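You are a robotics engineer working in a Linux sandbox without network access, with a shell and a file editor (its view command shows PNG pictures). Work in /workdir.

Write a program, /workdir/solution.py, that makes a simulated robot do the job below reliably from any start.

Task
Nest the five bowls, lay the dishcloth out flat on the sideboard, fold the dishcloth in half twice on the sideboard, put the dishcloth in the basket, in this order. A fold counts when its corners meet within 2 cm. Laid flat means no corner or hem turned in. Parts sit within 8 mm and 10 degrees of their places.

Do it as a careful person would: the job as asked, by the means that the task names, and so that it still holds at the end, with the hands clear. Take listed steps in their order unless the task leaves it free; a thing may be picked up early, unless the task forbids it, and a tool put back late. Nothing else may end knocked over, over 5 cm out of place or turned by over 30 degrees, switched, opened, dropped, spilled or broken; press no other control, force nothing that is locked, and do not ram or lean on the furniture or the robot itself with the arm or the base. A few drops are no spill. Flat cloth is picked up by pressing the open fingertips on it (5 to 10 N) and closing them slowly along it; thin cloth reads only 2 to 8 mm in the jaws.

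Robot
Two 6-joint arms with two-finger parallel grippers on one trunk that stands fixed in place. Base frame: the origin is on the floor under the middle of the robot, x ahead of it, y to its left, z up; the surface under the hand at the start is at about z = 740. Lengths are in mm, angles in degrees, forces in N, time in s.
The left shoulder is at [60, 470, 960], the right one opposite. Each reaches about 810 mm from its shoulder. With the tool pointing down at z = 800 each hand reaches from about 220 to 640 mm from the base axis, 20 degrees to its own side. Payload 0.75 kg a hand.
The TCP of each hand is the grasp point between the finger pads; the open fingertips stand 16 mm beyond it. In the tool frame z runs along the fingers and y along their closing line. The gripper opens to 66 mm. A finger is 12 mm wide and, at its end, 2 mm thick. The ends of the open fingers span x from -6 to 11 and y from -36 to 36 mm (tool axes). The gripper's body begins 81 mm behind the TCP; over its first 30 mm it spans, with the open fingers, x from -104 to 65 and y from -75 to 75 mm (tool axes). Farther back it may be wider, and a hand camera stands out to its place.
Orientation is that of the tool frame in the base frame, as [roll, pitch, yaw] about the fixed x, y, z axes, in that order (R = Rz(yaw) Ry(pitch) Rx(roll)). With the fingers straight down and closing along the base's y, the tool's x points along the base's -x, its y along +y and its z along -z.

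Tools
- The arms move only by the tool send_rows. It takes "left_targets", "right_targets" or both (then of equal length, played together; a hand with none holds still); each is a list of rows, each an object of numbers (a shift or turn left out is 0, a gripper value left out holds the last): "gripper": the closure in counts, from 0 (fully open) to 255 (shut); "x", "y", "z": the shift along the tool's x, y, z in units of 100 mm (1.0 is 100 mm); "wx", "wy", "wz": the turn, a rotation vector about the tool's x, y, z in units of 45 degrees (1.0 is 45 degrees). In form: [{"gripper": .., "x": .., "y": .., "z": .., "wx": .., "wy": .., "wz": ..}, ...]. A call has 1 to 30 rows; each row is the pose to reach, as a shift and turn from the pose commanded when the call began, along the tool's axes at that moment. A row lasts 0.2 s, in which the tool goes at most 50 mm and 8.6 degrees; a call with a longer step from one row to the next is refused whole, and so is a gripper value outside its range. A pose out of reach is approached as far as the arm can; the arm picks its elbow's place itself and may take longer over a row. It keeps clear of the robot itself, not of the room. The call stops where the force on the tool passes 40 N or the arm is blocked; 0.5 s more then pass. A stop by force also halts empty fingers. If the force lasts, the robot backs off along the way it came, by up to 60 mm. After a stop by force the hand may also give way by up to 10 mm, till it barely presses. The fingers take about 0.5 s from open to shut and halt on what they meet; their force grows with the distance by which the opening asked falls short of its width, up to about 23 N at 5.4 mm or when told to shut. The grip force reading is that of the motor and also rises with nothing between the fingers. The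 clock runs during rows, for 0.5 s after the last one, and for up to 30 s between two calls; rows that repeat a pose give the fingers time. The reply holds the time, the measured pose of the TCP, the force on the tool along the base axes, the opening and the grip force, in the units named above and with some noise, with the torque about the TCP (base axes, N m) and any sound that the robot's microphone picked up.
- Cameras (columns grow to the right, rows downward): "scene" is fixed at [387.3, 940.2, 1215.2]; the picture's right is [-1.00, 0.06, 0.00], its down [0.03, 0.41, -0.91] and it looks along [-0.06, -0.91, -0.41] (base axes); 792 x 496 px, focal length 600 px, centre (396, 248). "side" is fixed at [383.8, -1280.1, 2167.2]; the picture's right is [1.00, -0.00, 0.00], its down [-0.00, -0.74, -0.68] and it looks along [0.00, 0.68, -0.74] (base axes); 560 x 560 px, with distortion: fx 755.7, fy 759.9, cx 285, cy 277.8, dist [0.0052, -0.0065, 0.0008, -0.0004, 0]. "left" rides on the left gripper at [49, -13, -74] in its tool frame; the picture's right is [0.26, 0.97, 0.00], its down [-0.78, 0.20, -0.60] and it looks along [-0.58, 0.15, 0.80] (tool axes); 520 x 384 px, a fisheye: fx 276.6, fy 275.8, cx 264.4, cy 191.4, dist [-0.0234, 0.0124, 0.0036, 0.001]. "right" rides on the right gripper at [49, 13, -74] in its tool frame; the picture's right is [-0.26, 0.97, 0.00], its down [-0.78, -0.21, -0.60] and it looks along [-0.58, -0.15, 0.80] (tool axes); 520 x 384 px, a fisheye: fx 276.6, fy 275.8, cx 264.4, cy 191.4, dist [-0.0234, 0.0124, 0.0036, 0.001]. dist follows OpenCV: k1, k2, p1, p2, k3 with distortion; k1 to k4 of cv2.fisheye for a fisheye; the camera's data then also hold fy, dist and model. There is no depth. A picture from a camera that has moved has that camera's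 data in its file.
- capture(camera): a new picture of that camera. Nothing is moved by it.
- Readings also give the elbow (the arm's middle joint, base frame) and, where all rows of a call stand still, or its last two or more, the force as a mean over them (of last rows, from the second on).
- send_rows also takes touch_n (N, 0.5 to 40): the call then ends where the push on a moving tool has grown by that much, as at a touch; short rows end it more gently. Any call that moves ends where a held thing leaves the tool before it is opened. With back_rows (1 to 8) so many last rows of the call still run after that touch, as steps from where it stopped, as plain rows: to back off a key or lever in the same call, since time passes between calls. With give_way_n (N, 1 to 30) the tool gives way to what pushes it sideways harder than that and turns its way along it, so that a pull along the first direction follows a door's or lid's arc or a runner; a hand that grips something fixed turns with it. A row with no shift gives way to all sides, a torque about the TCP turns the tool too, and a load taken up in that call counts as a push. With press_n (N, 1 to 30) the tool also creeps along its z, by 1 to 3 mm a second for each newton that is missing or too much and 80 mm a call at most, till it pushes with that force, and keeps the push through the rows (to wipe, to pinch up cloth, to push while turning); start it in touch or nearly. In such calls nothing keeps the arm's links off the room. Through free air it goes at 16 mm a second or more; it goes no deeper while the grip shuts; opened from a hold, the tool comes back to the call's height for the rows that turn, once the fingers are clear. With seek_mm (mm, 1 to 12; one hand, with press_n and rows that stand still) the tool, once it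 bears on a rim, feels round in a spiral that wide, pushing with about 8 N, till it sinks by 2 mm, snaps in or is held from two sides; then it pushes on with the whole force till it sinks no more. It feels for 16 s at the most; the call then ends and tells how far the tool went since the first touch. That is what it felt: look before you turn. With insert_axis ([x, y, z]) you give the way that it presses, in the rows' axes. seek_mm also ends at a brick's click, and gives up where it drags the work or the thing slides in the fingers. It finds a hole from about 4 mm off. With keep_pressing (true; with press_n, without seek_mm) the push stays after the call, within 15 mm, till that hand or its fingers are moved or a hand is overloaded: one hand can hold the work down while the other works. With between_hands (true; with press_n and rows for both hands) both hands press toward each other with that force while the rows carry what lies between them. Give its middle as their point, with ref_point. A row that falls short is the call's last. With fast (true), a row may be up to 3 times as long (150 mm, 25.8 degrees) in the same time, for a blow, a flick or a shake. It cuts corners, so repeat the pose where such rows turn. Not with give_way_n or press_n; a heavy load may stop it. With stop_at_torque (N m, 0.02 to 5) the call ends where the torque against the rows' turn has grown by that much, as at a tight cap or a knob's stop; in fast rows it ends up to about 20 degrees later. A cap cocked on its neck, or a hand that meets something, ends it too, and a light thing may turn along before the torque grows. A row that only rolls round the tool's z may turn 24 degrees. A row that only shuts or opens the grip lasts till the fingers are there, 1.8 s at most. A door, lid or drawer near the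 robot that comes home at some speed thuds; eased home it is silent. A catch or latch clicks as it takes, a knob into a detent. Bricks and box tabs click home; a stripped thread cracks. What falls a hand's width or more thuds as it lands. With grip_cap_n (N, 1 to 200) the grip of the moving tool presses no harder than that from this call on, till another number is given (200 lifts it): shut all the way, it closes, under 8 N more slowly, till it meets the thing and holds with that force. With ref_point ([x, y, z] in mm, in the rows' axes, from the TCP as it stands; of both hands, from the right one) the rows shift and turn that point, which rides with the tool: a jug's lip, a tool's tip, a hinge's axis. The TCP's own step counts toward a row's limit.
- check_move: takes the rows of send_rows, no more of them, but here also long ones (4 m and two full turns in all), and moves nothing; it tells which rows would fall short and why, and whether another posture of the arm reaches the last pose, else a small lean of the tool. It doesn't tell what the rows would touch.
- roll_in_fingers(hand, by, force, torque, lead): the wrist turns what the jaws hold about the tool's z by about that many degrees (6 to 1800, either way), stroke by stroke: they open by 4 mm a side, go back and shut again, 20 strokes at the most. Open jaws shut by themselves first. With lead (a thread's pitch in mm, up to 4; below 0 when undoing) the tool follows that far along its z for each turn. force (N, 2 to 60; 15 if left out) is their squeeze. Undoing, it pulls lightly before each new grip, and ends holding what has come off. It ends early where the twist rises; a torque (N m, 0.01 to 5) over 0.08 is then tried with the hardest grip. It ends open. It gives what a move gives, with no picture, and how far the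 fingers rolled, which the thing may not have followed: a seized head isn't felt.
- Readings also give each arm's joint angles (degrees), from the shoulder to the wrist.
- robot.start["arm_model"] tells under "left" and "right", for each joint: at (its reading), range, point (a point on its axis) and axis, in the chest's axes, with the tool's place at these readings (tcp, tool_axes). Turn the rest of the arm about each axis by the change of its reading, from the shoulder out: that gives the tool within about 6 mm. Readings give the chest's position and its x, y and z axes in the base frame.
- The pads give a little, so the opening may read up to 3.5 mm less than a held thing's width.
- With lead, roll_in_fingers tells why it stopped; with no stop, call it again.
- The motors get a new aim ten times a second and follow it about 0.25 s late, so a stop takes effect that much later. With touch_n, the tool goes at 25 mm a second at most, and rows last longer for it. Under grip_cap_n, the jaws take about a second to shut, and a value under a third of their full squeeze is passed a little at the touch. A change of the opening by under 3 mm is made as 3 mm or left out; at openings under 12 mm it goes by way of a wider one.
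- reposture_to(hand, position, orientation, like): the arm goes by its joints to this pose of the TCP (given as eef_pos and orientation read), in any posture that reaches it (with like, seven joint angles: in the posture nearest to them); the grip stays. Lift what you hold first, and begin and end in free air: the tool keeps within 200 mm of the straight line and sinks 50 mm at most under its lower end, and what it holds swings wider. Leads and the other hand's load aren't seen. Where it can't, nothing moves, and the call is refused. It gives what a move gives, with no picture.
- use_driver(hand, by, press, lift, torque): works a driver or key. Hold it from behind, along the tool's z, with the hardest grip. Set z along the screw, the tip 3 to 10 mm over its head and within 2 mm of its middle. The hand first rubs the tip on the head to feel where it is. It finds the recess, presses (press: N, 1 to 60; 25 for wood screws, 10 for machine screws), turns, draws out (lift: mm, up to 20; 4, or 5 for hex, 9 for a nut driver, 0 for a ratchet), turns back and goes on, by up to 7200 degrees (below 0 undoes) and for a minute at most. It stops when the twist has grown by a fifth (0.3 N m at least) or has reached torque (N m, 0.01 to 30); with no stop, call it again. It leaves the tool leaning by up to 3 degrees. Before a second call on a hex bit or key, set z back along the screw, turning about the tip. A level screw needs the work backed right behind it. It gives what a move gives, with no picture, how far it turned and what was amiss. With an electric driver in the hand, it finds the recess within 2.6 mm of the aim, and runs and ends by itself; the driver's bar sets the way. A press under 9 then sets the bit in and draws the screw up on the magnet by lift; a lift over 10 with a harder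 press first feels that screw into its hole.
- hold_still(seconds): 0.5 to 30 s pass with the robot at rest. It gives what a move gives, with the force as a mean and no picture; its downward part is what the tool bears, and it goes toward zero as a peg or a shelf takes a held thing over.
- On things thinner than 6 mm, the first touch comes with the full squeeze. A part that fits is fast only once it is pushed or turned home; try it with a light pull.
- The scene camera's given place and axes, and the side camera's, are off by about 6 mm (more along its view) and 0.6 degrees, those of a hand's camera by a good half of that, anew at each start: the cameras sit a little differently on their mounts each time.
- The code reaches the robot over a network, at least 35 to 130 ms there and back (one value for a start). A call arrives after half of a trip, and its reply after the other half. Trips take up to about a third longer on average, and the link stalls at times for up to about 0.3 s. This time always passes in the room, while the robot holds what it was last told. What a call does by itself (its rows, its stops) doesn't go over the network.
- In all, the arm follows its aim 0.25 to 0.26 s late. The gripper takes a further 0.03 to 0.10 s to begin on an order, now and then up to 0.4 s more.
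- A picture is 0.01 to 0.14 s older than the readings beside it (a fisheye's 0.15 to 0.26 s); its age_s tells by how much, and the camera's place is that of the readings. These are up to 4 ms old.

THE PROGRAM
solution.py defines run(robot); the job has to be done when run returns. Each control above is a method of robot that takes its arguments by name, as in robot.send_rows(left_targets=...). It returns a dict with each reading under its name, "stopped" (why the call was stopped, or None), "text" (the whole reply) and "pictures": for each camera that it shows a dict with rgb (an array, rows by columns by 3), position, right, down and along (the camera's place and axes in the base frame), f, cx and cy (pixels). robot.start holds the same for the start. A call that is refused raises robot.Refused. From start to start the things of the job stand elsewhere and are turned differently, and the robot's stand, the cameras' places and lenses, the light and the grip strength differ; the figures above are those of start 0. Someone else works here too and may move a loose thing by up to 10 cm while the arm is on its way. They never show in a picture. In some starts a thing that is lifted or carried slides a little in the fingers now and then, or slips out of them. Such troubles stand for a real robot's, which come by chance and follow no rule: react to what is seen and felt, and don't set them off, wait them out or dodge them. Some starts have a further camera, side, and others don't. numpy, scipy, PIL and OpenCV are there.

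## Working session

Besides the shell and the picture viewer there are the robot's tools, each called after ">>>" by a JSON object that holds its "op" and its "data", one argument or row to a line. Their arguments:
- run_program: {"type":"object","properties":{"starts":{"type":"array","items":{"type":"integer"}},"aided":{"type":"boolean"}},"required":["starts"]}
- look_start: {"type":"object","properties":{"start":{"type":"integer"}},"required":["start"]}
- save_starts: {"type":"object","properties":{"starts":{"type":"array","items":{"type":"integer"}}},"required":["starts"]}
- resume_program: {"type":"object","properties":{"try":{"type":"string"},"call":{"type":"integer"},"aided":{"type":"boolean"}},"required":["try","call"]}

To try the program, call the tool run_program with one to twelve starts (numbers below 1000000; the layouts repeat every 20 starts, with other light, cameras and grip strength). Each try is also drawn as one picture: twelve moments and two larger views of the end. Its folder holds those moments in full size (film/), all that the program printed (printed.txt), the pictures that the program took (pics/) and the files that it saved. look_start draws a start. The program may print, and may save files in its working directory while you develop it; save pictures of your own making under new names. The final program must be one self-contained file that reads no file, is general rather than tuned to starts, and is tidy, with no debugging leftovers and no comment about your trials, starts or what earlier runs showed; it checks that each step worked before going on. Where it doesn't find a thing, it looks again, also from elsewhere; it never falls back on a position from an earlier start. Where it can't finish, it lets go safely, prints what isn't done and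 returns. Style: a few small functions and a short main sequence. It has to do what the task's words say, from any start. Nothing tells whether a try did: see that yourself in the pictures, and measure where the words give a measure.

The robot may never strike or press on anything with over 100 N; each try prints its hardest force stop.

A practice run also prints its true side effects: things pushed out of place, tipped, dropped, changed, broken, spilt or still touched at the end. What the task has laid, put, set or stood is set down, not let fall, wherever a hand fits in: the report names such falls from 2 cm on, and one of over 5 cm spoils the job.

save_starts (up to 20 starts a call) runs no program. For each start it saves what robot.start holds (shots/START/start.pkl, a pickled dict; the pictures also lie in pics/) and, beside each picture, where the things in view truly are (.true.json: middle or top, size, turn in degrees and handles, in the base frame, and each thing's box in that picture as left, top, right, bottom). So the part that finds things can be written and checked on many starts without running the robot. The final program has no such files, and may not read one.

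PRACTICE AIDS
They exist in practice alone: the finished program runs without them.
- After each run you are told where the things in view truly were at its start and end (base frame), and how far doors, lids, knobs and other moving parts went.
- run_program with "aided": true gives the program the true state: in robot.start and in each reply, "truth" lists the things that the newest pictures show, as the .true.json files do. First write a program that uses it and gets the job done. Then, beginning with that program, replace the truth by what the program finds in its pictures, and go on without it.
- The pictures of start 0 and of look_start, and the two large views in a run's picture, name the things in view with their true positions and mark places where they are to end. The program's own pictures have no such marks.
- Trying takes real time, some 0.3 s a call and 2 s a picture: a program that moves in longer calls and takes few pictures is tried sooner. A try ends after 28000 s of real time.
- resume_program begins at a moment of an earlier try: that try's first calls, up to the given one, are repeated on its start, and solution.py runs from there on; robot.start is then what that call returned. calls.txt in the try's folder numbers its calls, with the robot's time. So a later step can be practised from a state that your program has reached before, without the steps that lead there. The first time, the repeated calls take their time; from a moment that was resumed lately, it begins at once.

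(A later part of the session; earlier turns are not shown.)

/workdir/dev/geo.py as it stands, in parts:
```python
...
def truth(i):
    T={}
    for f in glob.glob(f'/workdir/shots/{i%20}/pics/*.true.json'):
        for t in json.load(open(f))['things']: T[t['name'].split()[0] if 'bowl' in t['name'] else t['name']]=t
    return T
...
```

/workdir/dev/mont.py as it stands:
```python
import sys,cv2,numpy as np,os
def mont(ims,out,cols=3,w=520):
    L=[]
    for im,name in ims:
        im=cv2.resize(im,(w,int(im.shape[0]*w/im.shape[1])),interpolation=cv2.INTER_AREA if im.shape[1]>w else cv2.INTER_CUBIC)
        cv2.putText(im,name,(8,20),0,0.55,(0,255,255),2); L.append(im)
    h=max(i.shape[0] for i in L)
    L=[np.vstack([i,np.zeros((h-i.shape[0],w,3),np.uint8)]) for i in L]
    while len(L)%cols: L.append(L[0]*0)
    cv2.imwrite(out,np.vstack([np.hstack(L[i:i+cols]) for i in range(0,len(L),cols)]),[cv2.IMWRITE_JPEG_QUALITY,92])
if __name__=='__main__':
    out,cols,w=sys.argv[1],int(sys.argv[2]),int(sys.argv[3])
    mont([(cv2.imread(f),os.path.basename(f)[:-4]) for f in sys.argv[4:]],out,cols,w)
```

```bash
cd /workdir && cat src/2_view.py
```

```text
# ---------------------------------------------------------------- pictures

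FINGER_CORNER = np.array([9.0, 33.0, 15.0])   # an open finger's corner nearest to the camera
FINGER_HULL = np.array([[10, -1, 16], [-2, -1, 16], [10, 3, 16], [23, 18, -40], [30, 22, -50],
                        [30, -1, -50], [-17, -1, -55], [-12, 0, -80], [10, 30, -75]], float)


class View:
    """A hand camera's picture, with the arm's state when it was taken."""

    def __init__(self, picture, arm):
        self.arm, self.joints, self.width = arm, arm.joints, arm.width
        self.rgb = cv2.GaussianBlur(picture["rgb"].astype(np.float32), (0, 0), 0.7)
        hue, self.saturation, self.value = cv2.split(cv2.cvtColor(self.rgb, cv2.COLOR_RGB2HSV))
        self.hue = np.where(hue > 300, hue - 360, hue)
        self.focal = np.array([picture["f"], picture["fy"]])
        self.centre = np.array([picture["cx"], picture["cy"]])
        self.bend = np.r_[np.array(picture["dist"])[::-1], 1.0]
        self.place()

    def place(self):
        """Work out the camera's pose from the arm's present calibration."""
        tcp, axes, _ = self.arm.chain(self.joints + self.arm.offset)
        self.tool = tcp, axes
        self.eye, self.axes = tcp + axes @ self.arm.mount[0], axes @ self.arm.mount[1]

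    def pixels(self, points):
        local = (points - self.eye) @ self.axes
        angle = np.arctan2(np.linalg.norm(local[..., :2], axis=-1), local[..., 2])[..., None]
        return unit(local[..., :2]) * angle * np.polyval(self.bend, angle ** 2) * self.focal + self.centre

    def sights(self, pixels):
        """Directions of the pixels in the camera's own axes."""
        plane = (pixels - self.centre) / self.focal
        angle = bent = np.linalg.norm(plane, axis=-1, keepdims=True)
        for _ in range(4):
            angle = bent / np.polyval(self.bend, angle ** 2)
        return np.concatenate([unit(plane) * np.sin(angle), np.cos(angle)], axis=-1)

    def on_level(self, pixels, height=0.0):
        rays = self.sights(pixels) @ self.axes.T
        return self.eye + rays * (TOP + height - self.eye[2]) / np.minimum(rays[..., 2:], -1e-3)

    def tool_pixels(self, points):
        return self.pixels(self.tool[0] + points @ self.tool[1].T)

    def hidden(self):
        """Mask of the picture's border and of what the fingers cover."""
        mask = np.ones(self.value.shape, np.uint8)
        mask[2:-2, 2:-2] = self.value[2:-2, 2:-2] < 12
        share = np.linspace(0, 1, 12)[:, None, None, None]
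        for side in (-1, 1):
            hull = (FINGER_HULL + [0, self.width / 2, 0]) * [1, side, 1]
            lines = (hull[:, None] * share + hull * (1 - share)).reshape(-1, 3)
            cv2.fillConvexPoly(mask, cv2.convexHull(self.tool_pixels(lines).astype(np.int32)), 1)
        return grow(mask, 3)

    def coloured(self, low, high, least, most=1.0):
        """Mask of a range of hue and saturation."""
        return ((self.hue >= low) & (self.hue <= high) & (self.saturation >= least)
                & (self.saturation <= most) & (self.value > 20))

    def outline(self, contour, barred):
        """Sub-pixel sights along a contour, off the barred mask, weighted by the edge's sharpness."""
        along = np.roll(contour, -4, 0) - np.roll(contour, 4, 0)
        keep = ~barred[contour[:, 1], contour[:, 0]] & (np.arange(len(contour)) % 3 == 0)
        points, across = contour[keep], unit(along[keep, ::-1] * [-1.0, 1.0])
        if len(points) < 8:
            return np.zeros((0, 3)), np.zeros(0)
        steps = np.arange(-3, 3.1, 0.25)
        profile = sample(self.rgb, points[:, None] + across[:, None] * steps[:, None])
        slope = np.linalg.norm(profile[:, 4:] - profile[:, :-4], axis=2)
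        peak = np.maximum(slope - 0.85 * slope.max(1, keepdims=True), 0) + 1e-9
        shift = peak @ steps[2:-2] / peak.sum(1)
        return self.sights(points + across * shift[:, None]), np.clip(slope.max(1) / 15, 0.1, 1)


def sample(image, pixels):
    pixels = pixels.astype(np.float32)
    return cv2.remap(image, pixels[..., 0], pixels[..., 1], cv2.INTER_LINEAR)


def disc(radius):
    return cv2.getStructuringElement(cv2.MORPH_ELLIPSE, (2 * radius + 1,) * 2)


def grow(mask, radius):
    return cv2.dilate(mask.astype(np.uint8), disc(radius)) > 0


def shrink(mask, radius):
    return cv2.erode(mask.astype(np.uint8), disc(radius)) > 0


def contours(mask, least_area):
    """Outer contours of a mask, the largest first."""
    found, _ = cv2.findContours(mask.astype(np.uint8), cv2.RETR_EXTERNAL, cv2.CHAIN_APPROX_NONE)
    found = sorted(found, key=cv2.contourArea, reverse=True)
    return [contour[:, 0] for contour in found if cv2.contourArea(contour) >= least_area]


# ---------------------------------------------------------------- seeing the bowls

class Bowl:
    """A bowl of the set: a cone's frustum of known size and colour, and where its foot is."""

    def __init__(self, name, rim, height, foot, colour):
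        self.name, self.rim, self.height, self.colour = name, rim, height, colour
        self.flare = (rim - foot) / height
        self.place = None

    def blob(self, view, within):
        """Contour of the largest patch of its colour near its place (anywhere, if that is unknown)."""
        mask = shrink(grow(view.coloured(*self.colour), 1), 1)
        best, best_size = None, 0.0
        for contour in contours(mask, 120):
            middle = view.on_level(contour.mean(0), 0.7 * self.height)
            if self.place is not None and np.linalg.norm((middle - self.place)[:2]) > within:
                continue
            filled = cv2.fillPoly(np.zeros(mask.shape, np.uint8), [contour], 1)
            size = (cv2.distanceTransform(filled, cv2.DIST_L2, 3).max()
                    * np.linalg.norm(middle - view.eye) / view.focal[0])
            if best_size < size < 1.6 * self.rim and size > (0.25 if within < 99 else 0.62) * self.rim:
                best, best_size = contour, size
        return best

    def barred(self, view, bowls):
        """Mask of where the fingers or a bowl that stands elsewhere may cut its outline."""
        mask = view.hidden()
        for other in bowls:
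            if other is not self and np.linalg.norm((other.place - self.place)[:2]) > 25:
                mask |= grow(shrink(view.coloured(*other.colour), 2), 4)
        return mask

    def sightings(self, view, bowls, within):
        """Sights along its outline, and their weights."""
        contour = self.blob(view, within)
        if contour is None:
            return np.zeros((0, 3)), np.zeros(0)
        return view.outline(contour, self.barred(view, bowls))

    def misses(self, view, sights, foot, axes=np.eye(3)):
        """By how many pixels the sights pass outside its silhouette, with its foot there."""
        eye, rays = (view.eye - foot) @ axes, sights @ view.axes.T @ axes
        drift = rays[:, :2] / np.minimum(rays[:, 2:], -0.02)
        start, pace = eye[:2] - drift * eye[2], np.linalg.norm(drift, axis=1) + 1e-9
        along = (start * drift).sum(1) / pace
        aside = np.sqrt(np.maximum((start ** 2).sum(1) - along ** 2, 0))
        ratio = np.minimum(self.flare / pace, 0.9999)
        height = np.clip((aside * ratio / np.sqrt(1 - ratio ** 2) - along) / pace, 0, self.height)
        point = start + drift * height[:, None]
        gap = np.linalg.norm(point, axis=1) - self.rim + self.flare * (self.height - height)
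        distance = np.hypot(np.linalg.norm(point - eye[:2], axis=1), eye[2] - height)
        return gap / np.hypot(1, (unit(point) * drift).sum(1)) / distance * view.focal[0]


def bowl_set():
    """The five bowls, the largest first."""
    return [Bowl("blue", 55.7, 50.3, 46.2, (196, 240, 0.30)),
            Bowl("green", 47.7, 46.4, 37.8, (76, 160, 0.30)),
            Bowl("yellow", 40.2, 42.5, 30.8, (34, 64, 0.68)),
            Bowl("orange", 32.2, 38.6, 22.9, (14, 31, 0.72)),
            Bowl("red", 24.4, 34.8, 14.8, (-14, 12, 0.63))]


# ---------------------------------------------------------------- calibration

SURVEY = {  # fingertip place, yaw, lean and its heading: varied enough to tell the joints apart
    "right": [((380, -280, 960), 0, 0, 0), ((430, -90, 950), 90, 40, 90), ((380, 30, 975), 60, 25, 80),
              ((335, 20, 970), 20, 38, 80), ((370, 70, 895), 45, 35, 70), ((420, 90, 870), 90, 35, 70),
              ((370, -60, 885), 90, 0, 0), ((430, -30, 850), 0, 20, 0)],
    "left": [((365, 120, 900), -30, 22, -70), ((435, 150, 900), 60, 25, 90), ((405, 170, 925), 20, 22, 90),
             ((470, 260, 935), 0, -15, 0), ((435, 325, 875), -70, 20, -90), ((385, 255, 865), 0, 20, 0),
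             ((400, 200, 865), -90, 0, 0), ((370, 250, 980), 0, 0, 0)]}
WOOD = (16, 44, 0.27, 0.68)


def finger_corners(views):
    """Pixels of the two open fingers' corners: the dark shapes that stay put in all the views."""
    steady = np.percentile([view.value for view in views], 75, axis=0).astype(np.float32)
    corners = []
    for side in (-1, 1):
        corner = FINGER_CORNER * [1, side, 1]
        expected, beyond = views[0].tool_pixels(np.array([corner, corner + [1.2, -0.6 * side, 0.6]]))
        left, top = expected.astype(int) - 40
        window = cv2.resize(steady[top:top + 100, left:left + 80], None, fx=4, fy=4)
        split, _ = cv2.threshold(window.astype(np.uint8), 0, 1, cv2.THRESH_OTSU)
        split = (np.median(window[window <= split]) + np.percentile(window[window > split], 15)) / 2
        contour = contours(window < split, 0)[0]
        ahead = contour @ unit(beyond - expected)
        corners.append((contour[ahead > ahead.max() - 2].mean(0) - 1.5) / 4 + (left, top))
    return np.array(corners)


def board_sightings(view, bowls):
    """Sights along the outline of the bare wood."""
    barred = view.hidden()
    for bowl in bowls:
        barred |= grow(shrink(view.coloured(*bowl.colour), 1), 6)
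    found = [view.outline(contour, barred)[0] for contour in contours(shrink(grow(
        view.coloured(*WOOD), 1), 1), 1500)]
    sights = np.vstack(found + [np.zeros((0, 3))])
    rays = sights @ view.axes.T
    points = view.eye + rays * (TOP - view.eye[2]) / np.minimum(rays[:, 2:], -1e-3)
    near = (np.linalg.norm(points - view.eye, axis=1) < 550) & (abs(points[:, 1]) < 420)
    return sights[near], points[near, 0]


def commonest(values, low, high):
    marks = np.arange(low, high)
    return float(marks[np.argmax([(abs(values - mark) < 3).sum() for mark in marks])])


def adjust(body, bowls, views, nominal, corners, state, within, scales):
    """Fit joint offsets, camera mounts, the bowls' places and the top's edges to all the views."""
    def apply(x):
        for arm, part in zip(body.arms, (x[:12], x[12:24])):
            arm.offset = part[:6]
            arm.mount = (nominal[arm][0] + part[6:9], nominal[arm][1] @ turn(part[9:]))
        for bowl, xy in zip(bowls, x[24:34].reshape(5, 2)):
            bowl.place = at(xy)
        body.front, body.wall = x[34:]
        for view in views:
            view.place()

    def residuals(x):
        apply(x)
        parts = []
        for arm in body.arms:
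            view = next(view for view in views if view.arm is arm)
            miss = view.tool_pixels(FINGER_CORNER * [[1, -1, 1], [1, 1, 1]]) - corners[arm]
            parts += [miss.ravel() / 2] * 60
        parts += [bowl.misses(view, sights, bowl.place) * weight for view, bowl, sights, weight in rims]
        for view, edge, sights in edges:
            normal = unit(np.cross([0, 1, 0], at((x[34 + edge], 0)) - view.eye))
            parts.append(0.6 * view.focal[0] * sights @ view.axes.T @ normal)
        return np.concatenate(parts)

    apply(state)
    rims = [(view, bowl, *bowl.sightings(view, bowls, within)) for view in views for bowl in bowls]
    wood = [(view, *board_sightings(view, bowls)) for view in views]
    depths = np.concatenate([xs for _, _, xs in wood])
    state = np.r_[state[:34], commonest(depths, 200, 320), commonest(depths, 580, 700)]
    edges = [(view, edge, sights[abs(xs - state[34 + edge]) < within / 4])
             for view, sights, xs in wood for edge in (0, 1) if within < 60]
    spread = np.r_[np.tile([3, 2, 2, 6, 3, 5, 5, 5, 5, 0.35, 0.35, 0.35], 2), np.full(12, 40.0)]
    state = fit(residuals, np.r_[np.zeros(24), state[24:]], spread, scales, state)
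    apply(state)
    return state


def calibrate(body, bowls, views):
    nominal = {arm: arm.mount for arm in body.arms}
    corners = {arm: finger_corners([view for view in views if view.arm is arm]) for arm in body.arms}
    places = []
    for bowl in bowls:
        blobs = [(view, bowl.blob(view, np.inf)) for view in views]
        seen = [view.on_level(blob.mean(0), 0.7 * bowl.height) for view, blob in blobs if blob is not None]
        if len(seen) < 2:
            raise Unfinished(f"the {bowl.name} bowl was not found")
        places += list(np.median(seen, axis=0)[:2])
    state = np.r_[np.zeros(24), places, 0, 0]
    for within, scales in ((90, np.geomspace(30, 3, 8)), (50, (3, 2, 1.5, 1)), (30, [0.7] * 6)):
        state = adjust(body, bowls, views, nominal, corners, state, within, scales)


def survey(body):
    """Pictures of the sideboard from both hands in varied postures."""
    views = []
    for arm in (body.right, body.left):
        for place, *angles in SURVEY[arm.name]:
            body.go({arm: [(np.array(place, float), pointing(*angles))]}, rest=2, width=OPEN)
            arm.sag = arm.sag + 0.3 * (arm.aim - arm.joints)
            views.append(body.look(arm))
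        if arm is body.right:
            body.go({arm: [body.park_pose(arm)]})
    return views
```

```bash
cd /workdir && cat src/3_bowls.py && cat dev/hook.py dev/build.sh dev/m1.py dev/load.py
```

```text
# ---------------------------------------------------------------- nesting the bowls

BITE = 12.0                                   # how far the fingertips go down a bowl's wall
CARRY = 62.0                                  # height of a carried bowl's foot: over all the rims
NARROWING = np.geomspace(12, 0.8, 10)


def find_bowl(view, bowl, bowls, within=130):
    """Update the bowl's place from a view; False if it does not show there, standing upright."""
    sights, weights = bowl.sightings(view, bowls, within)
    if len(sights) < 18:
        return False
    height = bowl.place[2] - TOP
    middle = view.on_level(bowl.blob(view, within).mean(0), height + 0.7 * bowl.height)
    best, best_count = None, 0
    for start in (bowl.place, middle):
        xy = fit(lambda xy: bowl.misses(view, sights, at(xy, height)) * weights,
                 start[:2], (60, 60), NARROWING)
        count = (abs(bowl.misses(view, sights, at(xy, height))) < 2.5).sum()
        if count > best_count:
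            best, best_count = xy, count
    span = bowl.rim / np.linalg.norm(middle - view.eye) * view.focal[0]
    if best_count < max(0.45 * len(sights), 0.4 * span):
        return False
    bowl.place = at(best, height)
    return True


def overlook(body, arm, point, distance=230):
    """A view of a point from as nearly straight above as the arm allows."""
    sight = np.array([-0.33, 0.08 * arm.side, 0.94])
    bearing = np.degrees(np.arctan2(*(point - arm.points[0])[1::-1]))
    for lean, heading in ((-16, 0), (-8, 0), (0, 0), (10, bearing), (20, bearing), (30, bearing)):
        axes = pointing(0, lean, heading)
        pose = point - axes @ (distance * sight + arm.mount[0] - TIP), axes
        if arm.ease(pose) > 8 and body.room(pose) > 15:
            break
    travel(body, arm, pose, rest=2, width=OPEN)
    return body.look(arm)


def travel(body, arm, pose, clearance=75.0, **how):
    """Go to a pose by a way on which the fingertips keep a height over the sideboard."""
    ends = [(at(p, max(p[2] - TOP, clearance)), axes) for p, axes in (arm.goal, pose)]
    route = [end for end, own in zip(ends, (arm.goal, pose)) if end[0][2] > own[0][2] + 1]
    body.go({arm: route + [pose]}, **how)


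def search_bowl(body, arm, bowl, bowls):
    """Look for a bowl from over its last place, then from over other parts of the sideboard."""
    for point in (bowl.place, at((400, 330)), at((520, 300)), at((480, 150)), at((360, 150))):
        view = overlook(body, arm, point + 25 * UP, 270)
        for other in bowls:
            if other is not bowl and other.place[2] == TOP:
                find_bowl(view, other, bowls)
        if find_bowl(view, bowl, bowls, 250):
            return
    raise Unfinished(f"the {bowl.name} bowl was not found standing upright")


def rim_grip(bowl, foot, bearing, flip, lean):
    """Pose of the fingers astride the bowl's wall, on the side that the bearing names."""
    out = level(bearing)
    down, across = -unit(UP + bowl.flare * out), flip * unit(out - bowl.flare * UP)
    axes = np.column_stack([np.cross(across, down), across, down]) @ turn([0, lean, 0])
    return foot + UP * (bowl.height - BITE) + out * (bowl.rim - 1.3 - bowl.flare * BITE), axes


def plan_grip(body, arm, bowl, host, standing):
    """Choose (bearing, flip, lean) to take a bowl and the bearing at which to set it in its host."""
    def cost(foot, bearing, flip, lean):
        pose = rim_grip(bowl, foot, bearing, flip, lean)
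        facing = np.degrees(np.arccos(np.clip(-unit(pose[1][:2, 0])[0], -1, 1)))
        if body.room(pose) < 8 or facing > 125:
            return np.inf
        ease = min(arm.ease(pose), arm.ease(shifted(pose, CARRY * UP)))
        return (np.inf if ease < 0 else max(0, 25 - ease) + max(0, 30 - body.room(pose))
                + 0.2 * abs(lean) + 0.02 * facing)

    def crowding(bearing):
        finger = bowl.place + level(bearing) * (bowl.rim + 12)
        gap = min(np.linalg.norm((other.place - finger)[:2]) - other.rim for other in standing)
        return 3 * max(0, 22 - gap)

    plans = []
    for flip in (-1, 1):
        for lean in (0, -12, 12, -24, 24):
            picks = {b: cost(bowl.place, b, flip, lean) + crowding(b) for b in range(0, 360, 15)}
            puts = {b: cost(host.place, b, flip, lean) for b in range(0, 360, 15)}
            for pick in picks:
                for put in puts:
                    swing = abs((put - pick + 180) % 360 - 180)
                    if swing <= 90:
                        plans.append((picks[pick] + puts[put] + 0.05 * swing, pick, flip, lean, put))
    if not np.isfinite(min(plans)[0]):
        raise Unfinished(f"the {bowl.name} bowl is out of reach")
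    return min(plans)[1:]


def held_pose(view, bowl, bowls, grip):
    """Foot and axes of a held bowl as seen from the fingertips, or None if it is not in them."""
    tip, axes = view.tool[0] + view.tool[1] @ TIP, view.tool[1]
    gripped = rim_grip(bowl, np.zeros(3), *grip)

    def hanging(x):
        spin = turn(x[3:]) @ gripped[1].T
        return x[:3] - spin @ gripped[0], spin

    def misses(x):
        foot, spin = hanging(x)
        return bowl.misses(view, sights, tip + axes @ foot, axes @ spin)

    contour = contours(shrink(grow(view.coloured(*bowl.colour), 1), 1), 1500)
    if not contour:
        return None
    sights, weights = view.outline(np.vstack(contour[:2]), bowl.barred(view, bowls))
    if len(sights) < 15:
        return None
    x = fit(lambda x: misses(x) * weights, np.zeros(6), (1, 0.4, 2, 1.5, 6, 1.5), 2 * NARROWING)
    trace("held", bowl.name, x.round(1), len(sights), (abs(misses(x)) < 3).mean().round(2))
    if (abs(misses(x)) < 3).mean() < 0.35 or x[2] > BITE + 4:
        return None
    return hanging(x)


def pick_bowl(body, arm, bowl, bowls, host):
    """Take a bowl by its rim and lift it; the grip and the bearing planned for setting it down."""
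    standing = [other for other in bowls if other is not bowl]
    for _ in range(5):
        planned = bowl.place
        *grip, put = plan_grip(body, arm, bowl, host, standing)
        lift = UP * (68 + BITE - bowl.height)
        travel(body, arm, shifted(rim_grip(bowl, planned, *grip), lift), width=OPEN, tolerance=2.5, rest=2)
        if not find_bowl(body.look(arm), bowl, bowls):
            search_bowl(body, arm, bowl, bowls)
        elif np.linalg.norm(bowl.place - planned) < 12:
            break
    else:
        raise Unfinished(f"the {bowl.name} bowl could not be lined up")
    trace("pick", bowl.name, bowl.place.round(1), (bowl.place - planned).round(1), grip, put)
    pose = rim_grip(bowl, bowl.place, *grip)
    body.fingers([arm], 22)
    body.go({arm: [shifted(pose, 22 * unit(UP + bowl.flare * level(grip[0]))), pose]}, speed=70, tolerance=1.2)
    trace("at", (arm.pose[0] - pose[0]).round(1), arm.force)
    body.fingers([arm], 0, rows=4)
    body.go({arm: [shifted(pose, CARRY * UP)]}, speed=90, rest=2)
    return grip, put


def nest_one(body, arm, bowl, bowls, host):
    """Carry a bowl over its host and lower it in; False if it left the fingers on the way."""
    grip, put = pick_bowl(body, arm, bowl, bowls, host)
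    base = bowls[0]
    seat = base.height - bowl.height
    if held_pose(body.look(arm), bowl, bowls, grip) is None:
        return False
    body.go({arm: [rim_grip(bowl, at(host.place, CARRY), put, *grip[1:])]}, speed=130, tolerance=2, rest=2)
    view = body.look(arm)
    held = held_pose(view, bowl, bowls, grip)
    if held is None:
        return False
    before = base.place
    if find_bowl(view, base, bowls):
        trace("base", (base.place - before).round(1))
        base.place = before
    tilt = np.cross(arm.goal[1] @ held[1][:, 2], UP)
    axes = turn(unit(tilt) * np.degrees(np.arcsin(np.linalg.norm(tilt)))) @ arm.goal[1]

    def pose(height):
        return at(host.place, height) - axes @ held[0], axes

    body.go({arm: [pose(CARRY), pose(seat + 22)]}, speed=80, tolerance=1.2)
    body.go({arm: [pose(seat + 4)]}, speed=40)
    trace("put", (arm.pose[0] - arm.goal[0]).round(1), arm.force, arm.width)
    body.go({arm: [shifted(arm.goal, -2 * level(put))]}, width=9, rest=3)
    body.go({arm: [shifted(arm.goal, 25 * unit(UP + bowl.flare * level(put)))]}, speed=60, rest=0)
    bowl.place = at(host.place, seat)
    return True


def nest_bowls(body, bowls):
    arm = body.left
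    for host, bowl in zip(bowls, bowls[1:]):
        for _ in range(4):
            if nest_one(body, arm, bowl, bowls, host):
                view = overlook(body, arm, at(host.place, 50), 190)
                for each in bowls[:bowls.index(bowl) + 1]:
                    trace("nested", each.name, find_bowl(view, each, bowls), each.place.round(1))
                break
            body.fingers([arm], OPEN)
            search_bowl(body, arm, bowl, bowls)
        else:
            raise Unfinished(f"the {bowl.name} bowl could not be nested")


# ---- development hook
import pickle, os, sys, traceback, time
_LOG=[]; _T=[0.0]; _TR=open('trace.txt','w') if os.path.exists('solution.py') and os.path.exists('printed.txt') else sys.stdout
np.set_printoptions(linewidth=200,suppress=True)
def trace(*a): print('%.0f #%d'%(_T[0],len([l for l in _LOG if l[0]!='state'])),*a,file=_TR,flush=True)
class Tap:
    def __init__(s,robot): s.robot=robot; s.start=robot.start; s.Refused=robot.Refused; s.truth=None
    def __getattr__(s,n):
        def f(**k):
            r=getattr(s.robot,n)(**k)
            _T[0]=r.get('t',_T[0]); s.truth=r.get('truth',s.truth)
            _LOG.append((n,{a:b for a,b in k.items() if 'targets' not in a},{a:b for a,b in r.items() if a!='pictures'}))
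            if r.get('stopped') or n!='capture':
                extra=[l for l in r['text'].split('\n') if not l.startswith(('t:','left_','right_','chest')) and 'joints allow' not in l]
                if extra: trace('!!',n,' | '.join(extra)[:300])
            return r
        return f
_VIEWS=[]
_look=Body.look
def _look2(self,arm):
    v=_look(self,arm); _VIEWS.append((len(_LOG),arm.name,v.joints,v.width,v.eye,v.axes,v.tool)); return v
Body.look=_look2
def checkpoint(body,name,*things):
    rb=body.robot; body.robot=None
    st=dict(call=len(_LOG),arms=[dict(a.__dict__) for a in body.arms],front=body.front,wall=body.wall,things=[[dict(t.__dict__) for t in x] if isinstance(x,list) and hasattr(x[0],'__dict__') else x for x in things])
    body.robot=rb; pickle.dump(st,open(name+'.pkl','wb')); trace('checkpoint',name,len(_LOG))
def restore(robot,path):
    st=pickle.load(open(path,'rb')); body=Body.__new__(Body); body.robot=robot
    body.arms=tuple(Arm.__new__(Arm) for _ in range(2)); body.left,body.right=body.arms
    for a,d in zip(body.arms,st['arms']): a.__dict__.update(d)
    body.front,body.wall=st['front'],st['wall']
    bowls=bowl_set()
    for b,d in zip(bowls,st['things'][0]): b.place=d['place']
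    return body,bowls,st['things'][1:]
def run(robot):
    try: main(Tap(robot))
    except Exception:
        trace(traceback.format_exc()[-900:]); print(traceback.format_exc()[-300:])
    pickle.dump((_LOG,_VIEWS),open('log.pkl','wb'))
#!/bin/sh
cd /workdir; cat src/[1-8]_*.py dev/hook.py dev/$1 > solution.py; python3 -m py_compile solution.py; date
def main(robot):
    body=Body(robot); bowls=bowl_set()
    for arm in body.arms: body.begin(arm)
    calibrate(body,bowls,survey(body))
    trace([(a.offset.round(1),a.mount[0].round(1),a.sag.round(1)) for a in body.arms],round(body.front,1),round(body.wall,1),[b.place[:2].round(1).tolist() for b in bowls])
    checkpoint(body,'cal',bowls)
    nest_bowls(body,bowls)
    checkpoint(body,'nested',bowls)
import glob,pickle,json,sys,time
for f in sorted(glob.glob('/workdir/src/[1-8]_*.py')): exec(compile(open(f).read(),f,'exec'))
np.set_printoptions(linewidth=200,suppress=True)
from geo import truth,start
from mont import mont
def trace(*a): print(*a)
class Fake:
    def __init__(s,st): s.start=st
```

```bash
cd /workdir && for s in 0 1 6 10; do echo == $s; cat runs/004_start$s/trace.txt | cut -c1-220; done; ls runs/004_start0; cat dev/geo.py
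```

```text
== 0
53 #35 [(array([ 2.8,  0.2, -0.2, -9. , -0.2,  4. ]), array([ 46.4, -13. , -69.8]), array([-0. , -1.1, -0.3, -0.1, -0.1,  0.1])), (array([ 0.6, -0.5,  0.1, -0.3, -1. , -0.8]), array([ 51.3,  15.9, -71.3]), array([-0. , -
53 #35 checkpoint cal 35
62 #39 pick green [545.  376.5 740. ] [1.1 0.7 0. ] [225, -1, 0] 240
68 #44 at [ 0.1  0.9 -0. ] [ 1.2 -0.3 -2.6]
71 #47 held green [ 0.3 -0.1  0.3 -1.1  2.9 -0.5] 135 0.76
74 #49 held green [ 0.3 -0.1  0.1 -1.   3.4 -0.5] 114 0.71
77 #51 put [ 0.4 -1.8  1.6] [ 0.9 -0.2  4.2] 3.0
82 #55 nested blue True [336.  273.4 740. ]
82 #55 nested green True [338.8 277.  743.9]
85 #57 pick yellow [437.4 355.8 740. ] [ 0.1 -1.   0. ] [270, -1, 0] 270
88 #59 at [ 0.7 -0.3  0.4] [ 0.8 -1.5  3.2]
91 #62 held yellow [ 0.  -0.2 -0.2 -0.9  0.7 -0. ] 105 0.9
94 #65 held yellow [-0.2  0.1 -0.8 -1.2 -2.6  0.2] 98 0.67
99 #68 put [0.7 0.2 0.9] [1.9 0.5 2.9] 3.2
103 #72 nested blue True [336.  273.2 740. ]
103 #72 nested green True [339.  274.2 743.9]
103 #72 nested yellow True [337.5 278.6 747.8]
109 #76 pick orange [563.5 140.1 740. ] [-1.4 -0.1  0. ] [150, 1, 0] 75
114 #81 at [0.8 0.3 0.7] [-2.9  2.   0.7]
118 #84 held orange [ 0.1  0.1 -1.2  0.8  1.1  0.1] 166 0.51
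122 #87 held orange [ 0.2  0.5  0.6  0.4 -1.5  0.3] 139 0.58
125 #89 put [ 1.4 -0.1  1.6] [0.3 0.  5.2] 2.7
130 #93 nested blue True [336.9 274.2 740. ]
130 #93 nested green True [338.6 277.4 743.9]
130 #93 nested yellow True [338.8 281.6 747.8]
130 #93 nested orange True [337.5 279.7 751.7]
135 #98 pick red [502.5 248.6 740. ] [-0.7  0.7  0. ] [90, 1, 0] 75
139 #101 at [-0.1 -0.8  0.5] [-5.3  1.3  2.2]
143 #104 held red [-0.5 -0.1  1.   0.9 -1.  -0.3] 83 0.77
145 #106 held red [ 0.   0.1 -0.3  0.2  2.7 -0. ] 51 0.86
148 #108 put [-1.1 -0.2  0.7] [-0.5 -0.3  3.1] 3.2
153 #112 nested blue True [336.9 274.3 740. ]
153 #112 nested green True [338.4 278.  743.9]
153 #112 nested yellow True [338.7 282.3 747.8]
153 #112 nested orange True [338.2 284.5 751.7]
153 #112 nested red True [336.7 281.1 755.5]
153 #112 checkpoint nested 112
== 1
51 #35 [(array([ 0.5,  0. , -0. , -0.7, -1.7,  2.2]), array([ 48.5,  -7.6, -71.8]), array([-0.1, -0.9, -0.5, -0. ,  0.1, -0.1])), (array([-0. ,  0.4, -0.6, -1.8,  1.2, -0.4]), array([ 54.9,  14.4, -78.9]), array([ 0.1, -
51 #35 checkpoint cal 35
60 #38 pick green [571.9 342.3 740. ] [-0.3 -0.3  0. ] [210, -1, 0] 240
64 #42 at [0.4 0.4 0.8] [ 0.1 -0.3 -4.3]
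67 #45 held green [ 0.1  0.2 -0.5 -0.4 -3.  -0.2] 113 0.68
72 #49 held green [ 0.3 -0.4 -0.7 -0.2  1.1 -0.5] 96 0.9
80 #56 put [ 0.7 -1.2  1.5] [ 0.8 -0.9  3.4] 3.3
85 #60 nested blue True [341.3 216.8 740. ]
85 #60 nested green True [343.3 219.8 743.9]
88 #63 pick yellow [386.5 352.5 740. ] [-0.2 -0.6  0. ] [270, -1, 0] 270
93 #67 at [-0.2 -0.6 -0.7] [ 1.5 -1.7  1.6]
96 #70 held yellow [ 0.2 -0.3 -1.8 -0.9  0.7 -0.3] 112 0.91
100 #74 held yellow [ 0.2 -0.1 -1.2 -1.4  0.2 -0.3] 98 0.86
104 #77 put [ 0.1 -0.2  0.4] [-0.2 -0.6  1.7] 3.1
108 #81 nested blue True [341.3 217.1 740. ]
108 #81 nested green True [343.3 214.6 743.9]
108 #81 nested yellow True [343.7 217.9 747.8]
114 #86 pick orange [537.8 139.3 740. ] [-0.3 -0.6  0. ] [135, 1, 0] 75
122 #93 at [ 1.9 -1.5  2.3] [ 2.9 -0.7 -3.1]
125 #96 held orange [-0.6  0.   0.7 -1.4 -1.7 -0.7] 168 0.42
129 #99 held orange [-0.5  0.2  1.9  0.7 -7.1 -0.4] 87 0.74
137 #106 put [-1.  -0.2 -0.2] [-1.3  0.1  4.1] 2.9
141 #110 nested blue True [341.9 217.1 740. ]
141 #110 nested green True [342.8 219.1 743.9]
141 #110 nested yellow True [346.3 220.8 747.8]
141 #110 nested orange True [343.2 218.3 751.7]
145 #113 pick red [519.5 239.1 740. ] [-0.9 -0.8  0. ] [120, 1, 0] 75
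150 #117 at [-0.9  0.2 -0.5] [ 0.9 -0.7  1.3]
154 #120 held red [-1.1 -0.2 -0.2 -0.1 -7.4 -0.7] 76 0.82
157 #123 held red [-1.  -0.2 -0.1  0.1 -8.8 -0.6] 51 0.84
162 #127 put [-1.8  0.   0.7] [ 1.4 -0.6  3.4] 3.1
166 #131 nested blue True [341.9 216.8 740. ]
166 #131 nested green True [342.8 218.9 743.9]
166 #131 nested yellow True [346.3 220.6 747.8]
166 #131 nested orange True [344.4 220.6 751.7]
166 #131 nested red True [341.2 218.6 755.5]
166 #131 checkpoint nested 131
== 6
53 #35 [(array([-1. , -0.5,  0.4,  3.2, -1.9, -1.2]), array([ 50.7, -12.4, -78.1]), array([ 0.1, -1. , -0.6,  0. ,  0.2,  0. ])), (array([ 1.8,  1. , -1.4, -6.4,  0.3, -1.3]), array([ 51. ,  11. , -74.3]), array([ 0. , -
53 #35 checkpoint cal 35
63 #39 pick green [576.1 341.8 740. ] [-0.3  0.2  0. ] [210, -1, 0] 240
71 #46 at [-1.1  0.3 -0.6] [ 0.   1.  -3.3]
75 #49 held green [ 0.8 -0.1 -1.2 -1.5  0.1 -1.4] 169 0.64
79 #52 held green [ 0.8 -0.4 -1.8 -1.4  1.4 -1.6] 107 0.95
83 #55 put [ 1.3 -0.6  1.5] [ 1.  -0.5  5. ] 2.7
88 #59 nested blue True [337.8 316.2 740. ]
88 #59 nested green True [341.2 316.1 743.9]
92 #62 pick yellow [457.5 371.3 740. ] [-0.2  0.6  0. ] [270, -1, 0] 270
96 #65 at [ 0.9 -0.5  0.6] [ 2.8 -0.7  3. ]
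99 #68 held yellow [ 0.  -0.1 -1.4 -1.   1.3 -0. ] 93 0.97
101 #70 held yellow [-0.1  0.2 -1.8 -0.9 -1.5  0.1] 142 0.51
106 #73 put [-0.1  0.4  0.5] [ 1.7 -1.5  3.5] 3.0
110 #77 nested blue False [337.8 316.2 740. ]
110 #77 nested green True [341.3 313.  743.9]
110 #77 nested yellow True [340.3 316.9 747.8]
115 #81 pick orange [457.8 208.4 740. ] [-0.3  0.9  0. ] [75, 1, 0] 75
123 #88 at [-0.4  0.3 -0. ] [ 8.6 -4.4 -4.2]
127 #91 held orange [-1.2  0.2 -0.2 -0.7 -1.  -1.4] 93 0.91
131 #95 held orange [-1.5 -0.1  0.6 -0.6 -2.4 -1.7] 135 0.48
134 #97 put [1.4 0.3 1.1] [ 1.1 -0.4  4.4] 3.0
139 #101 nested blue True [339.5 315.2 740. ]
139 #101 nested green True [340.6 315.4 743.9]
139 #101 nested yellow True [340.7 319.7 747.8]
139 #101 nested orange True [337.8 317.7 751.7]
148 #107 pick red [593.6 137.1 740. ] [ 0.4 -0.2  0. ] [195, 1, 24] 135
156 #114 at [-0.9  1.8 -2.6] [ 1.2 -1.5 -4.4]
160 #117 held red [-2.3  0.2 -1.6  0.5  2.4 -1.9] 80 0.65
164 #120 held red [-2.2  0.  -2.2  0.4  4.7 -1.9] 76 0.71
171 #125 put [ 1.9 -1.5  0.4] [ 2.3 -1.1  4.9] 4.6
176 #129 nested blue True [339.7 315.2 740. ]
176 #129 nested green True [338.8 318.9 743.9]
176 #129 nested yellow True [337.  322.8 747.8]
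176 #129 nested orange True [339.4 325.  751.7]
176 #129 nested red True [336.9 322.4 755.5]
176 #129 checkpoint nested 129
== 10
51 #35 [(array([-0. , -0.2,  0.1, -0.3,  0.3, -1.8]), array([ 48.5, -12.2, -75. ]), array([-0. , -1. , -0.5, -0. ,  0.1,  0. ])), (array([ 0. , -0.8,  0.9,  0.4, -1. , -4. ]), array([ 49.7,  15.1, -70.9]), array([ 0. , -
51 #35 checkpoint cal 35
59 #38 pick green [546.  372.6 740. ] [-0.1 -0.7  0. ] [225, -1, 0] 255
64 #42 at [ 0.7  0.7 -0. ] [ 7.3 -3.4 -4.2]
67 #45 held green [-0.  -0.1 -1.2 -1.2  3.1  0.1] 118 0.89
71 #48 held green [ 0.2 -0.2 -0.6 -2.   0.6 -0.4] 115 0.8
75 #51 put [-1.1  0.4  1.2] [ 1.  -1.4  2.7] 2.1
79 #55 nested blue True [322.9 259.1 740. ]
79 #55 nested green True [322.1 264.4 743.9]
82 #57 pick yellow [425.4 380.6 740. ] [-0.1 -0.3  0. ] [270, -1, 0] 270
85 #60 at [-0.5  0.4 -0.3] [-4.9  3.1  1.5]
89 #63 held yellow [-0.2 -0.2 -0.  -0.5 -1.6  0.2] 100 0.9
91 #65 held yellow [-0.6  0.1 -0.6 -0.8 -3.2  0.9] 93 0.66
95 #68 put [ 1.6 -1.2  1. ] [ 0.8 -1.   4.3] 3.1
99 #72 nested blue True [322.2 259.1 740. ]
99 #72 nested green True [322.4 261.5 743.9]
99 #72 nested yellow True [320.9 265.1 747.8]
106 #77 pick orange [589.4 122.1 740. ] [ 0.6 -2.2  0. ] [195, 1, 24] 135
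111 #81 at [-0.3  0.9  0. ] [-1.5  0.2  1.7]
115 #84 held orange [-2.4 -0.1 -2.7  1.1 -0.4 -2.6] 127 0.54
120 #88 held orange [-2.  -0.2 -2.3  0.5  0.2 -2.3] 128 0.53
127 #94 put [ 1.5 -1.9  5.1] [ 0.5 -0.4 15.5] 3.8
132 #98 nested blue False [322.2 259.1 740. ]
132 #98 nested green True [320.4 264.5 743.9]
132 #98 nested yellow True [318.5 268.  747.8]
132 #98 nested orange True [322.3 267.9 751.7]
136 #101 pick red [532.5 273.9 740. ] [ 0.5 -1.1  0. ] [225, -1, 0] 240
142 #106 at [-0.1 -0.4 -0.5] [ 7.1 -5.2 -2.1]
145 #109 held red [-1.   0.1 -1.1 -1.1  4.2  0.9] 94 0.54
148 #111 held red [-1.3  0.1 -2.3 -0.7  2.   1.1] 43 0.79
150 #113 put [-0.1 -1.4  1.1] [ 1.2 -1.6  2.8] 3.1
155 #117 nested blue True [322.4 259.8 740. ]
155 #117 nested green True [320.6 264.5 743.9]
155 #117 nested yellow True [318.4 267.4 747.8]
155 #117 nested orange True [318.8 266.7 751.7]
155 #117 nested red True [320.1 270.1 755.5]
155 #117 checkpoint nested 117
cal.pkl
calls.txt
film
film.png
log.pkl
nested.pkl
pics
printed.txt
solution.py
trace.txt
import numpy as np, cv2, pickle, json, glob
from scipy.spatial.transform import Rotation as Rot
from scipy.optimize import least_squares
class Cam:
    def __init__(s, pic):
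        s.pic=pic; s.rgb=pic['rgb']
        s.p=np.array(pic['position'],float)
        R=np.array([pic['right'],pic['down'],pic['along']],float).T
        u,_,v=np.linalg.svd(R); s.R=u@v
        s.K=np.array([[pic['f'],0,pic['cx']],[0,pic.get('fy',pic['f']),pic['cy']],[0,0,1.]])
        s.fish=pic.get('model')=='fisheye'; s.D=np.array(pic.get('dist',[0,0,0,0,0]),float)
    def moved(s,x,about=None):
        c=Cam(s.pic); Q=Rot.from_rotvec(np.radians(x[3:6])).as_matrix()
        a=s.p if about is None else about
        c.R=Q@s.R; c.p=a+Q@(s.p-a)+x[:3]; return c
    def local(s,uv):
        uv=np.asarray(uv,float).reshape(-1,2)+0.0
        m=(uv-s.K[:2,2])/np.diag(s.K)[:2]
        if s.fish:
            td=np.maximum(np.linalg.norm(m,axis=1),1e-9); t=td.copy()
            for _ in range(6): t=td/(1+s.D[0]*t**2+s.D[1]*t**4+s.D[2]*t**6+s.D[3]*t**8)
            return np.c_[m*(np.sin(t)/td)[:,None],np.cos(t)]
        m=cv2.undistortPoints(uv[:,None],s.K,s.D)[:,0]
        d=np.c_[m,np.ones(len(m))]; return d/np.linalg.norm(d,axis=1)[:,None]
    def rays(s,uv): return s.local(uv)@s.R.T
    def on_plane(s,uv,z):
        d=s.rays(uv); return s.p+d*((z-s.p[2])/d[:,2])[:,None]
    def px(s,P):
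        q=(np.asarray(P,float).reshape(-1,3)-s.p)@s.R
        if s.fish:
            r=np.maximum(np.hypot(q[:,0],q[:,1]),1e-9); t=np.arctan2(r,q[:,2])
            m=q[:,:2]*(t*(1+s.D[0]*t**2+s.D[1]*t**4+s.D[2]*t**6+s.D[3]*t**8)/r)[:,None]
            return m*np.diag(s.K)[:2]+s.K[:2,2]
        return cv2.projectPoints(q,np.zeros(3),np.zeros(3),s.K,s.D)[0][:,0]
    def top(s,x0,x1,y0,y1,z=740,res=1.0):
        """top view: rows = -x (far at top), cols = -y"""
        X,Y=np.meshgrid(np.arange(x1,x0,-res),np.arange(y1,y0,-res),indexing='ij')
        uv=s.px(np.c_[X.ravel(),Y.ravel(),np.full(X.size,z)]).reshape(*X.shape,2).astype(np.float32)
        return cv2.remap(s.rgb,uv[...,0],uv[...,1],cv2.INTER_LINEAR)
def truth(i):
    T={}
    for f in glob.glob(f'/workdir/shots/{i%20}/pics/*.true.json'):
        for t in json.load(open(f))['things']: T[t['name'].split()[0] if 'bowl' in t['name'] else t['name']]=t
    return T
def start(i): return pickle.load(open(f'/workdir/shots/{i}/start.pkl','rb'))
class Kin:
    def __init__(s, m, chest=(0,0,960)):
        k=[0,1,3,4,5,6]; s.k=k
        s.at=np.array(m['at'])[k]; s.pt=np.array(m['point'])[k]+chest; s.ax=np.array(m['axis'])[k]; s.ax/=np.linalg.norm(s.ax,axis=1)[:,None]
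        s.tcp=np.array(m['tcp'])+chest; u,_,v=np.linalg.svd(np.array(m['tool_axes']).T); s.R=u@v
    def fk(s,q):
        Qs=Rot.from_rotvec(s.ax*np.radians(q-s.at)[:,None]).as_matrix()
        p,R=s.tcp,s.R
        for Q,c in zip(Qs[::-1],s.pt[::-1]): p=c+Q@(p-c); R=Q@R
        return p,R
    def frames(s,q):
        Qs=Rot.from_rotvec(s.ax*np.radians(q-s.at)[:,None]).as_matrix()
        A=np.eye(3); t=np.zeros(3); P=[];X=[]
        for Q,c,a in zip(Qs,s.pt,s.ax):
            P.append(A@c+t); X.append(A@a); t=t+A@(c-Q@c); A=A@Q
        return np.array(P),np.array(X),A@s.tcp+t
DOWN = np.diag([-1.0, 1.0, -1.0])
def rz(a): return Rot.from_euler('z', a, degrees=True).as_matrix()
def ry(a): return Rot.from_euler('y', a, degrees=True).as_matrix()
def pose_R(yaw=0, tilt=0, heading=0): return rz(heading) @ ry(-tilt) @ rz(-heading) @ rz(yaw) @ DOWN
def ik(K,p,R,q=None):
    q=K.at.copy() if q is None else q.copy()
    for i in range(60):
        P,X,t=K.frames(q); _,Rc=K.fk(q)
        e=np.r_[p-t,200*Rot.from_matrix(R@Rc.T).as_rotvec()]
        if np.linalg.norm(e)<0.02: break
        J=np.r_[np.cross(X,t-P).T,200*X.T]
        d=np.degrees(np.linalg.solve(J.T@J+25*np.eye(6),J.T@e)); q+=d/max(1,abs(d).max()/15)
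    return q,np.linalg.norm(e)
def viewpose(h,target,dist,yaw,tilt,heading):
    s=1 if h=='left' else -1; R=pose_R(yaw,tilt,heading)
    return np.array(target)-R@(dist*np.array([-.33,.08*s,.94])+[49,-13*s,-74]),R
```

View /workdir/runs/004_start0/film.png

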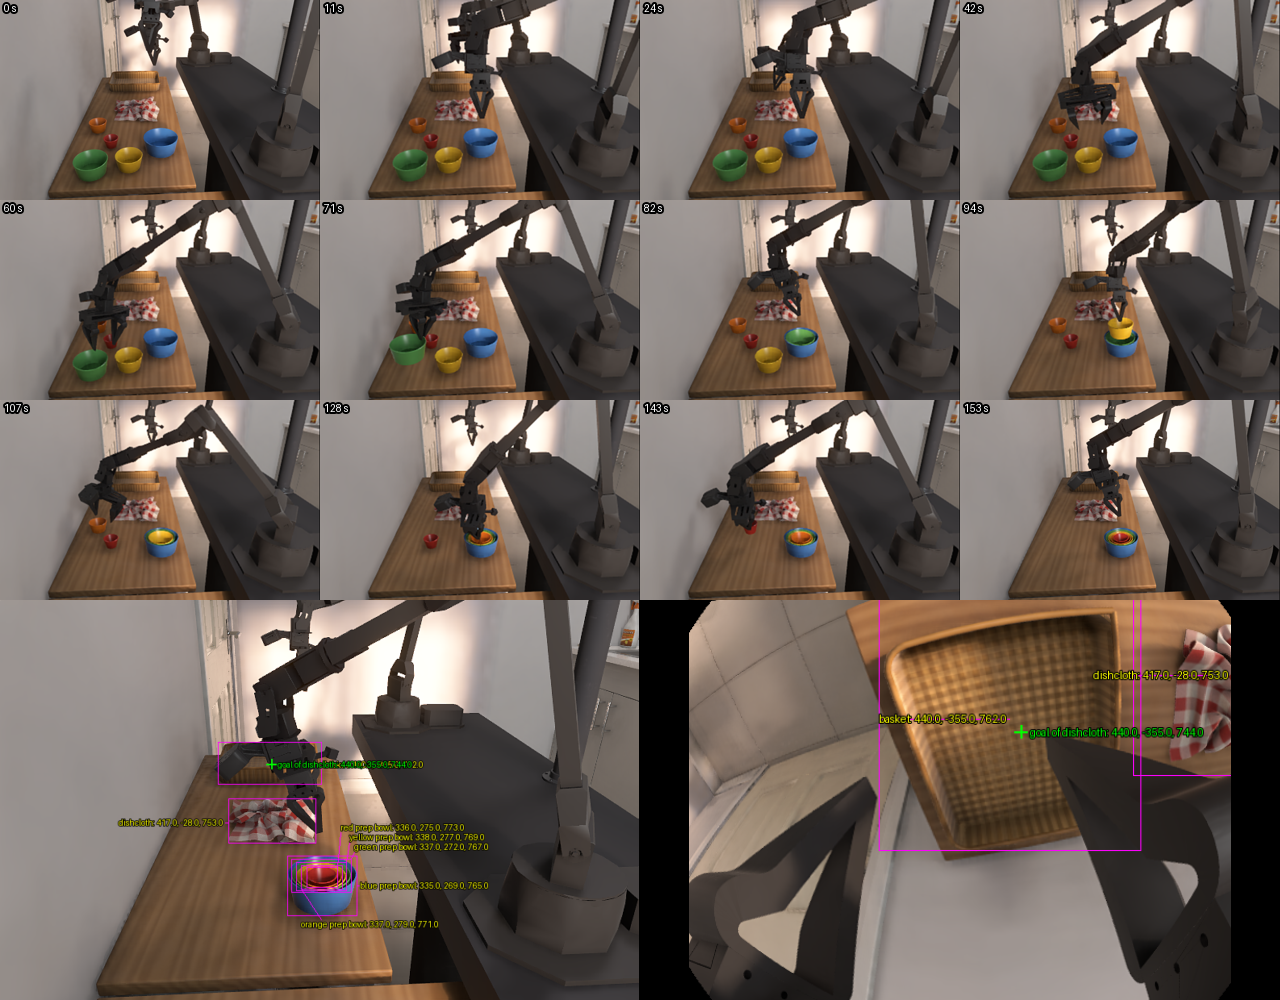

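```bash
cd /workdir && python3 -c "
import sys; sys.path.insert(0,'dev')
from geo import *
import json
for i in (0,5,18):
    T=truth(i); print(json.dumps(T['dishcloth'])); 
print(json.dumps(T['basket']))
"; ls runs/004_start0/pics | head -50 | tr '\n' ' '; python3 dev/mont.py v/a.png 3 520 runs/004_start0/pics/00[1-9]_*.png; cat runs/004_start0/printed.txt | tail -20 | cut -c1-600
```

```text
{"name": "dishcloth", "centre": [417.0, -28.0, 753.0], "corners": [[337.0, 77.0, 741.0], [332.0, -116.0, 741.0], [520.0, -131.0, 751.0], [513.0, 60.0, 741.0]], "top_z": 788.0, "own_corners": [[337.0, 77.0, 741.0], [332.0, -116.0, 741.0], [520.0, -131.0, 751.0], [513.0, 60.0, 741.0]], "lies_open": 0.4, "box": [-44, -72, 120, 118]}
{"name": "dishcloth", "centre": [417.0, -27.0, 753.0], "corners": [[337.0, 77.0, 741.0], [332.0, -116.0, 741.0], [520.0, -131.0, 751.0], [513.0, 61.0, 741.0]], "top_z": 788.0, "own_corners": [[337.0, 77.0, 741.0], [332.0, -116.0, 741.0], [520.0, -131.0, 751.0], [513.0, 61.0, 741.0]], "lies_open": 0.4, "box": [2, -13, 149, 144]}
{"name": "dishcloth", "centre": [417.0, -27.0, 753.0], "corners": [[337.0, 77.0, 741.0], [332.0, -116.0, 741.0], [520.0, -131.0, 751.0], [513.0, 61.0, 741.0]], "top_z": 788.0, "own_corners": [[337.0, 77.0, 741.0], [332.0, -116.0, 741.0], [520.0, -131.0, 751.0], [513.0, 61.0, 741.0]], "lies_open": 0.4, "box": [-2, -18, 145, 141]}
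{"name": "basket", "centre": [440.0, -355.0, 762.0], "size": [220.0, 270.0, 45.0], "yaw": -90.0, "tilt": 0, "foot_top_z": [740.0, 785.0], "box": [-48, -14, 37, 149]}
000_left.json 000_left.png 000_right.json 000_right.png 000_scene.json 000_scene.png 000_side.json 000_side.png 005_right.json 005_right.png 007_right.json 007_right.png 010_right.json 010_right.png 012_right.json 012_right.png 014_right.json 014_right.png 017_right.json 017_right.png 019_right.json 019_right.png 022_right.json 022_right.png 026_left.json 026_left.png 028_left.json 028_left.png 031_left.json 031_left.png 033_left.json 033_left.png 036_left.json 036_left.png 038_left.json 038_left.png 041_left.json 041_left.png 043_left.json 043_left.png 048_left.json 048_left.png 058_left.json 058_left.png 060_left.json 060_left.png 068_left.json 068_left.png 070_left.json 070_left.png 
```

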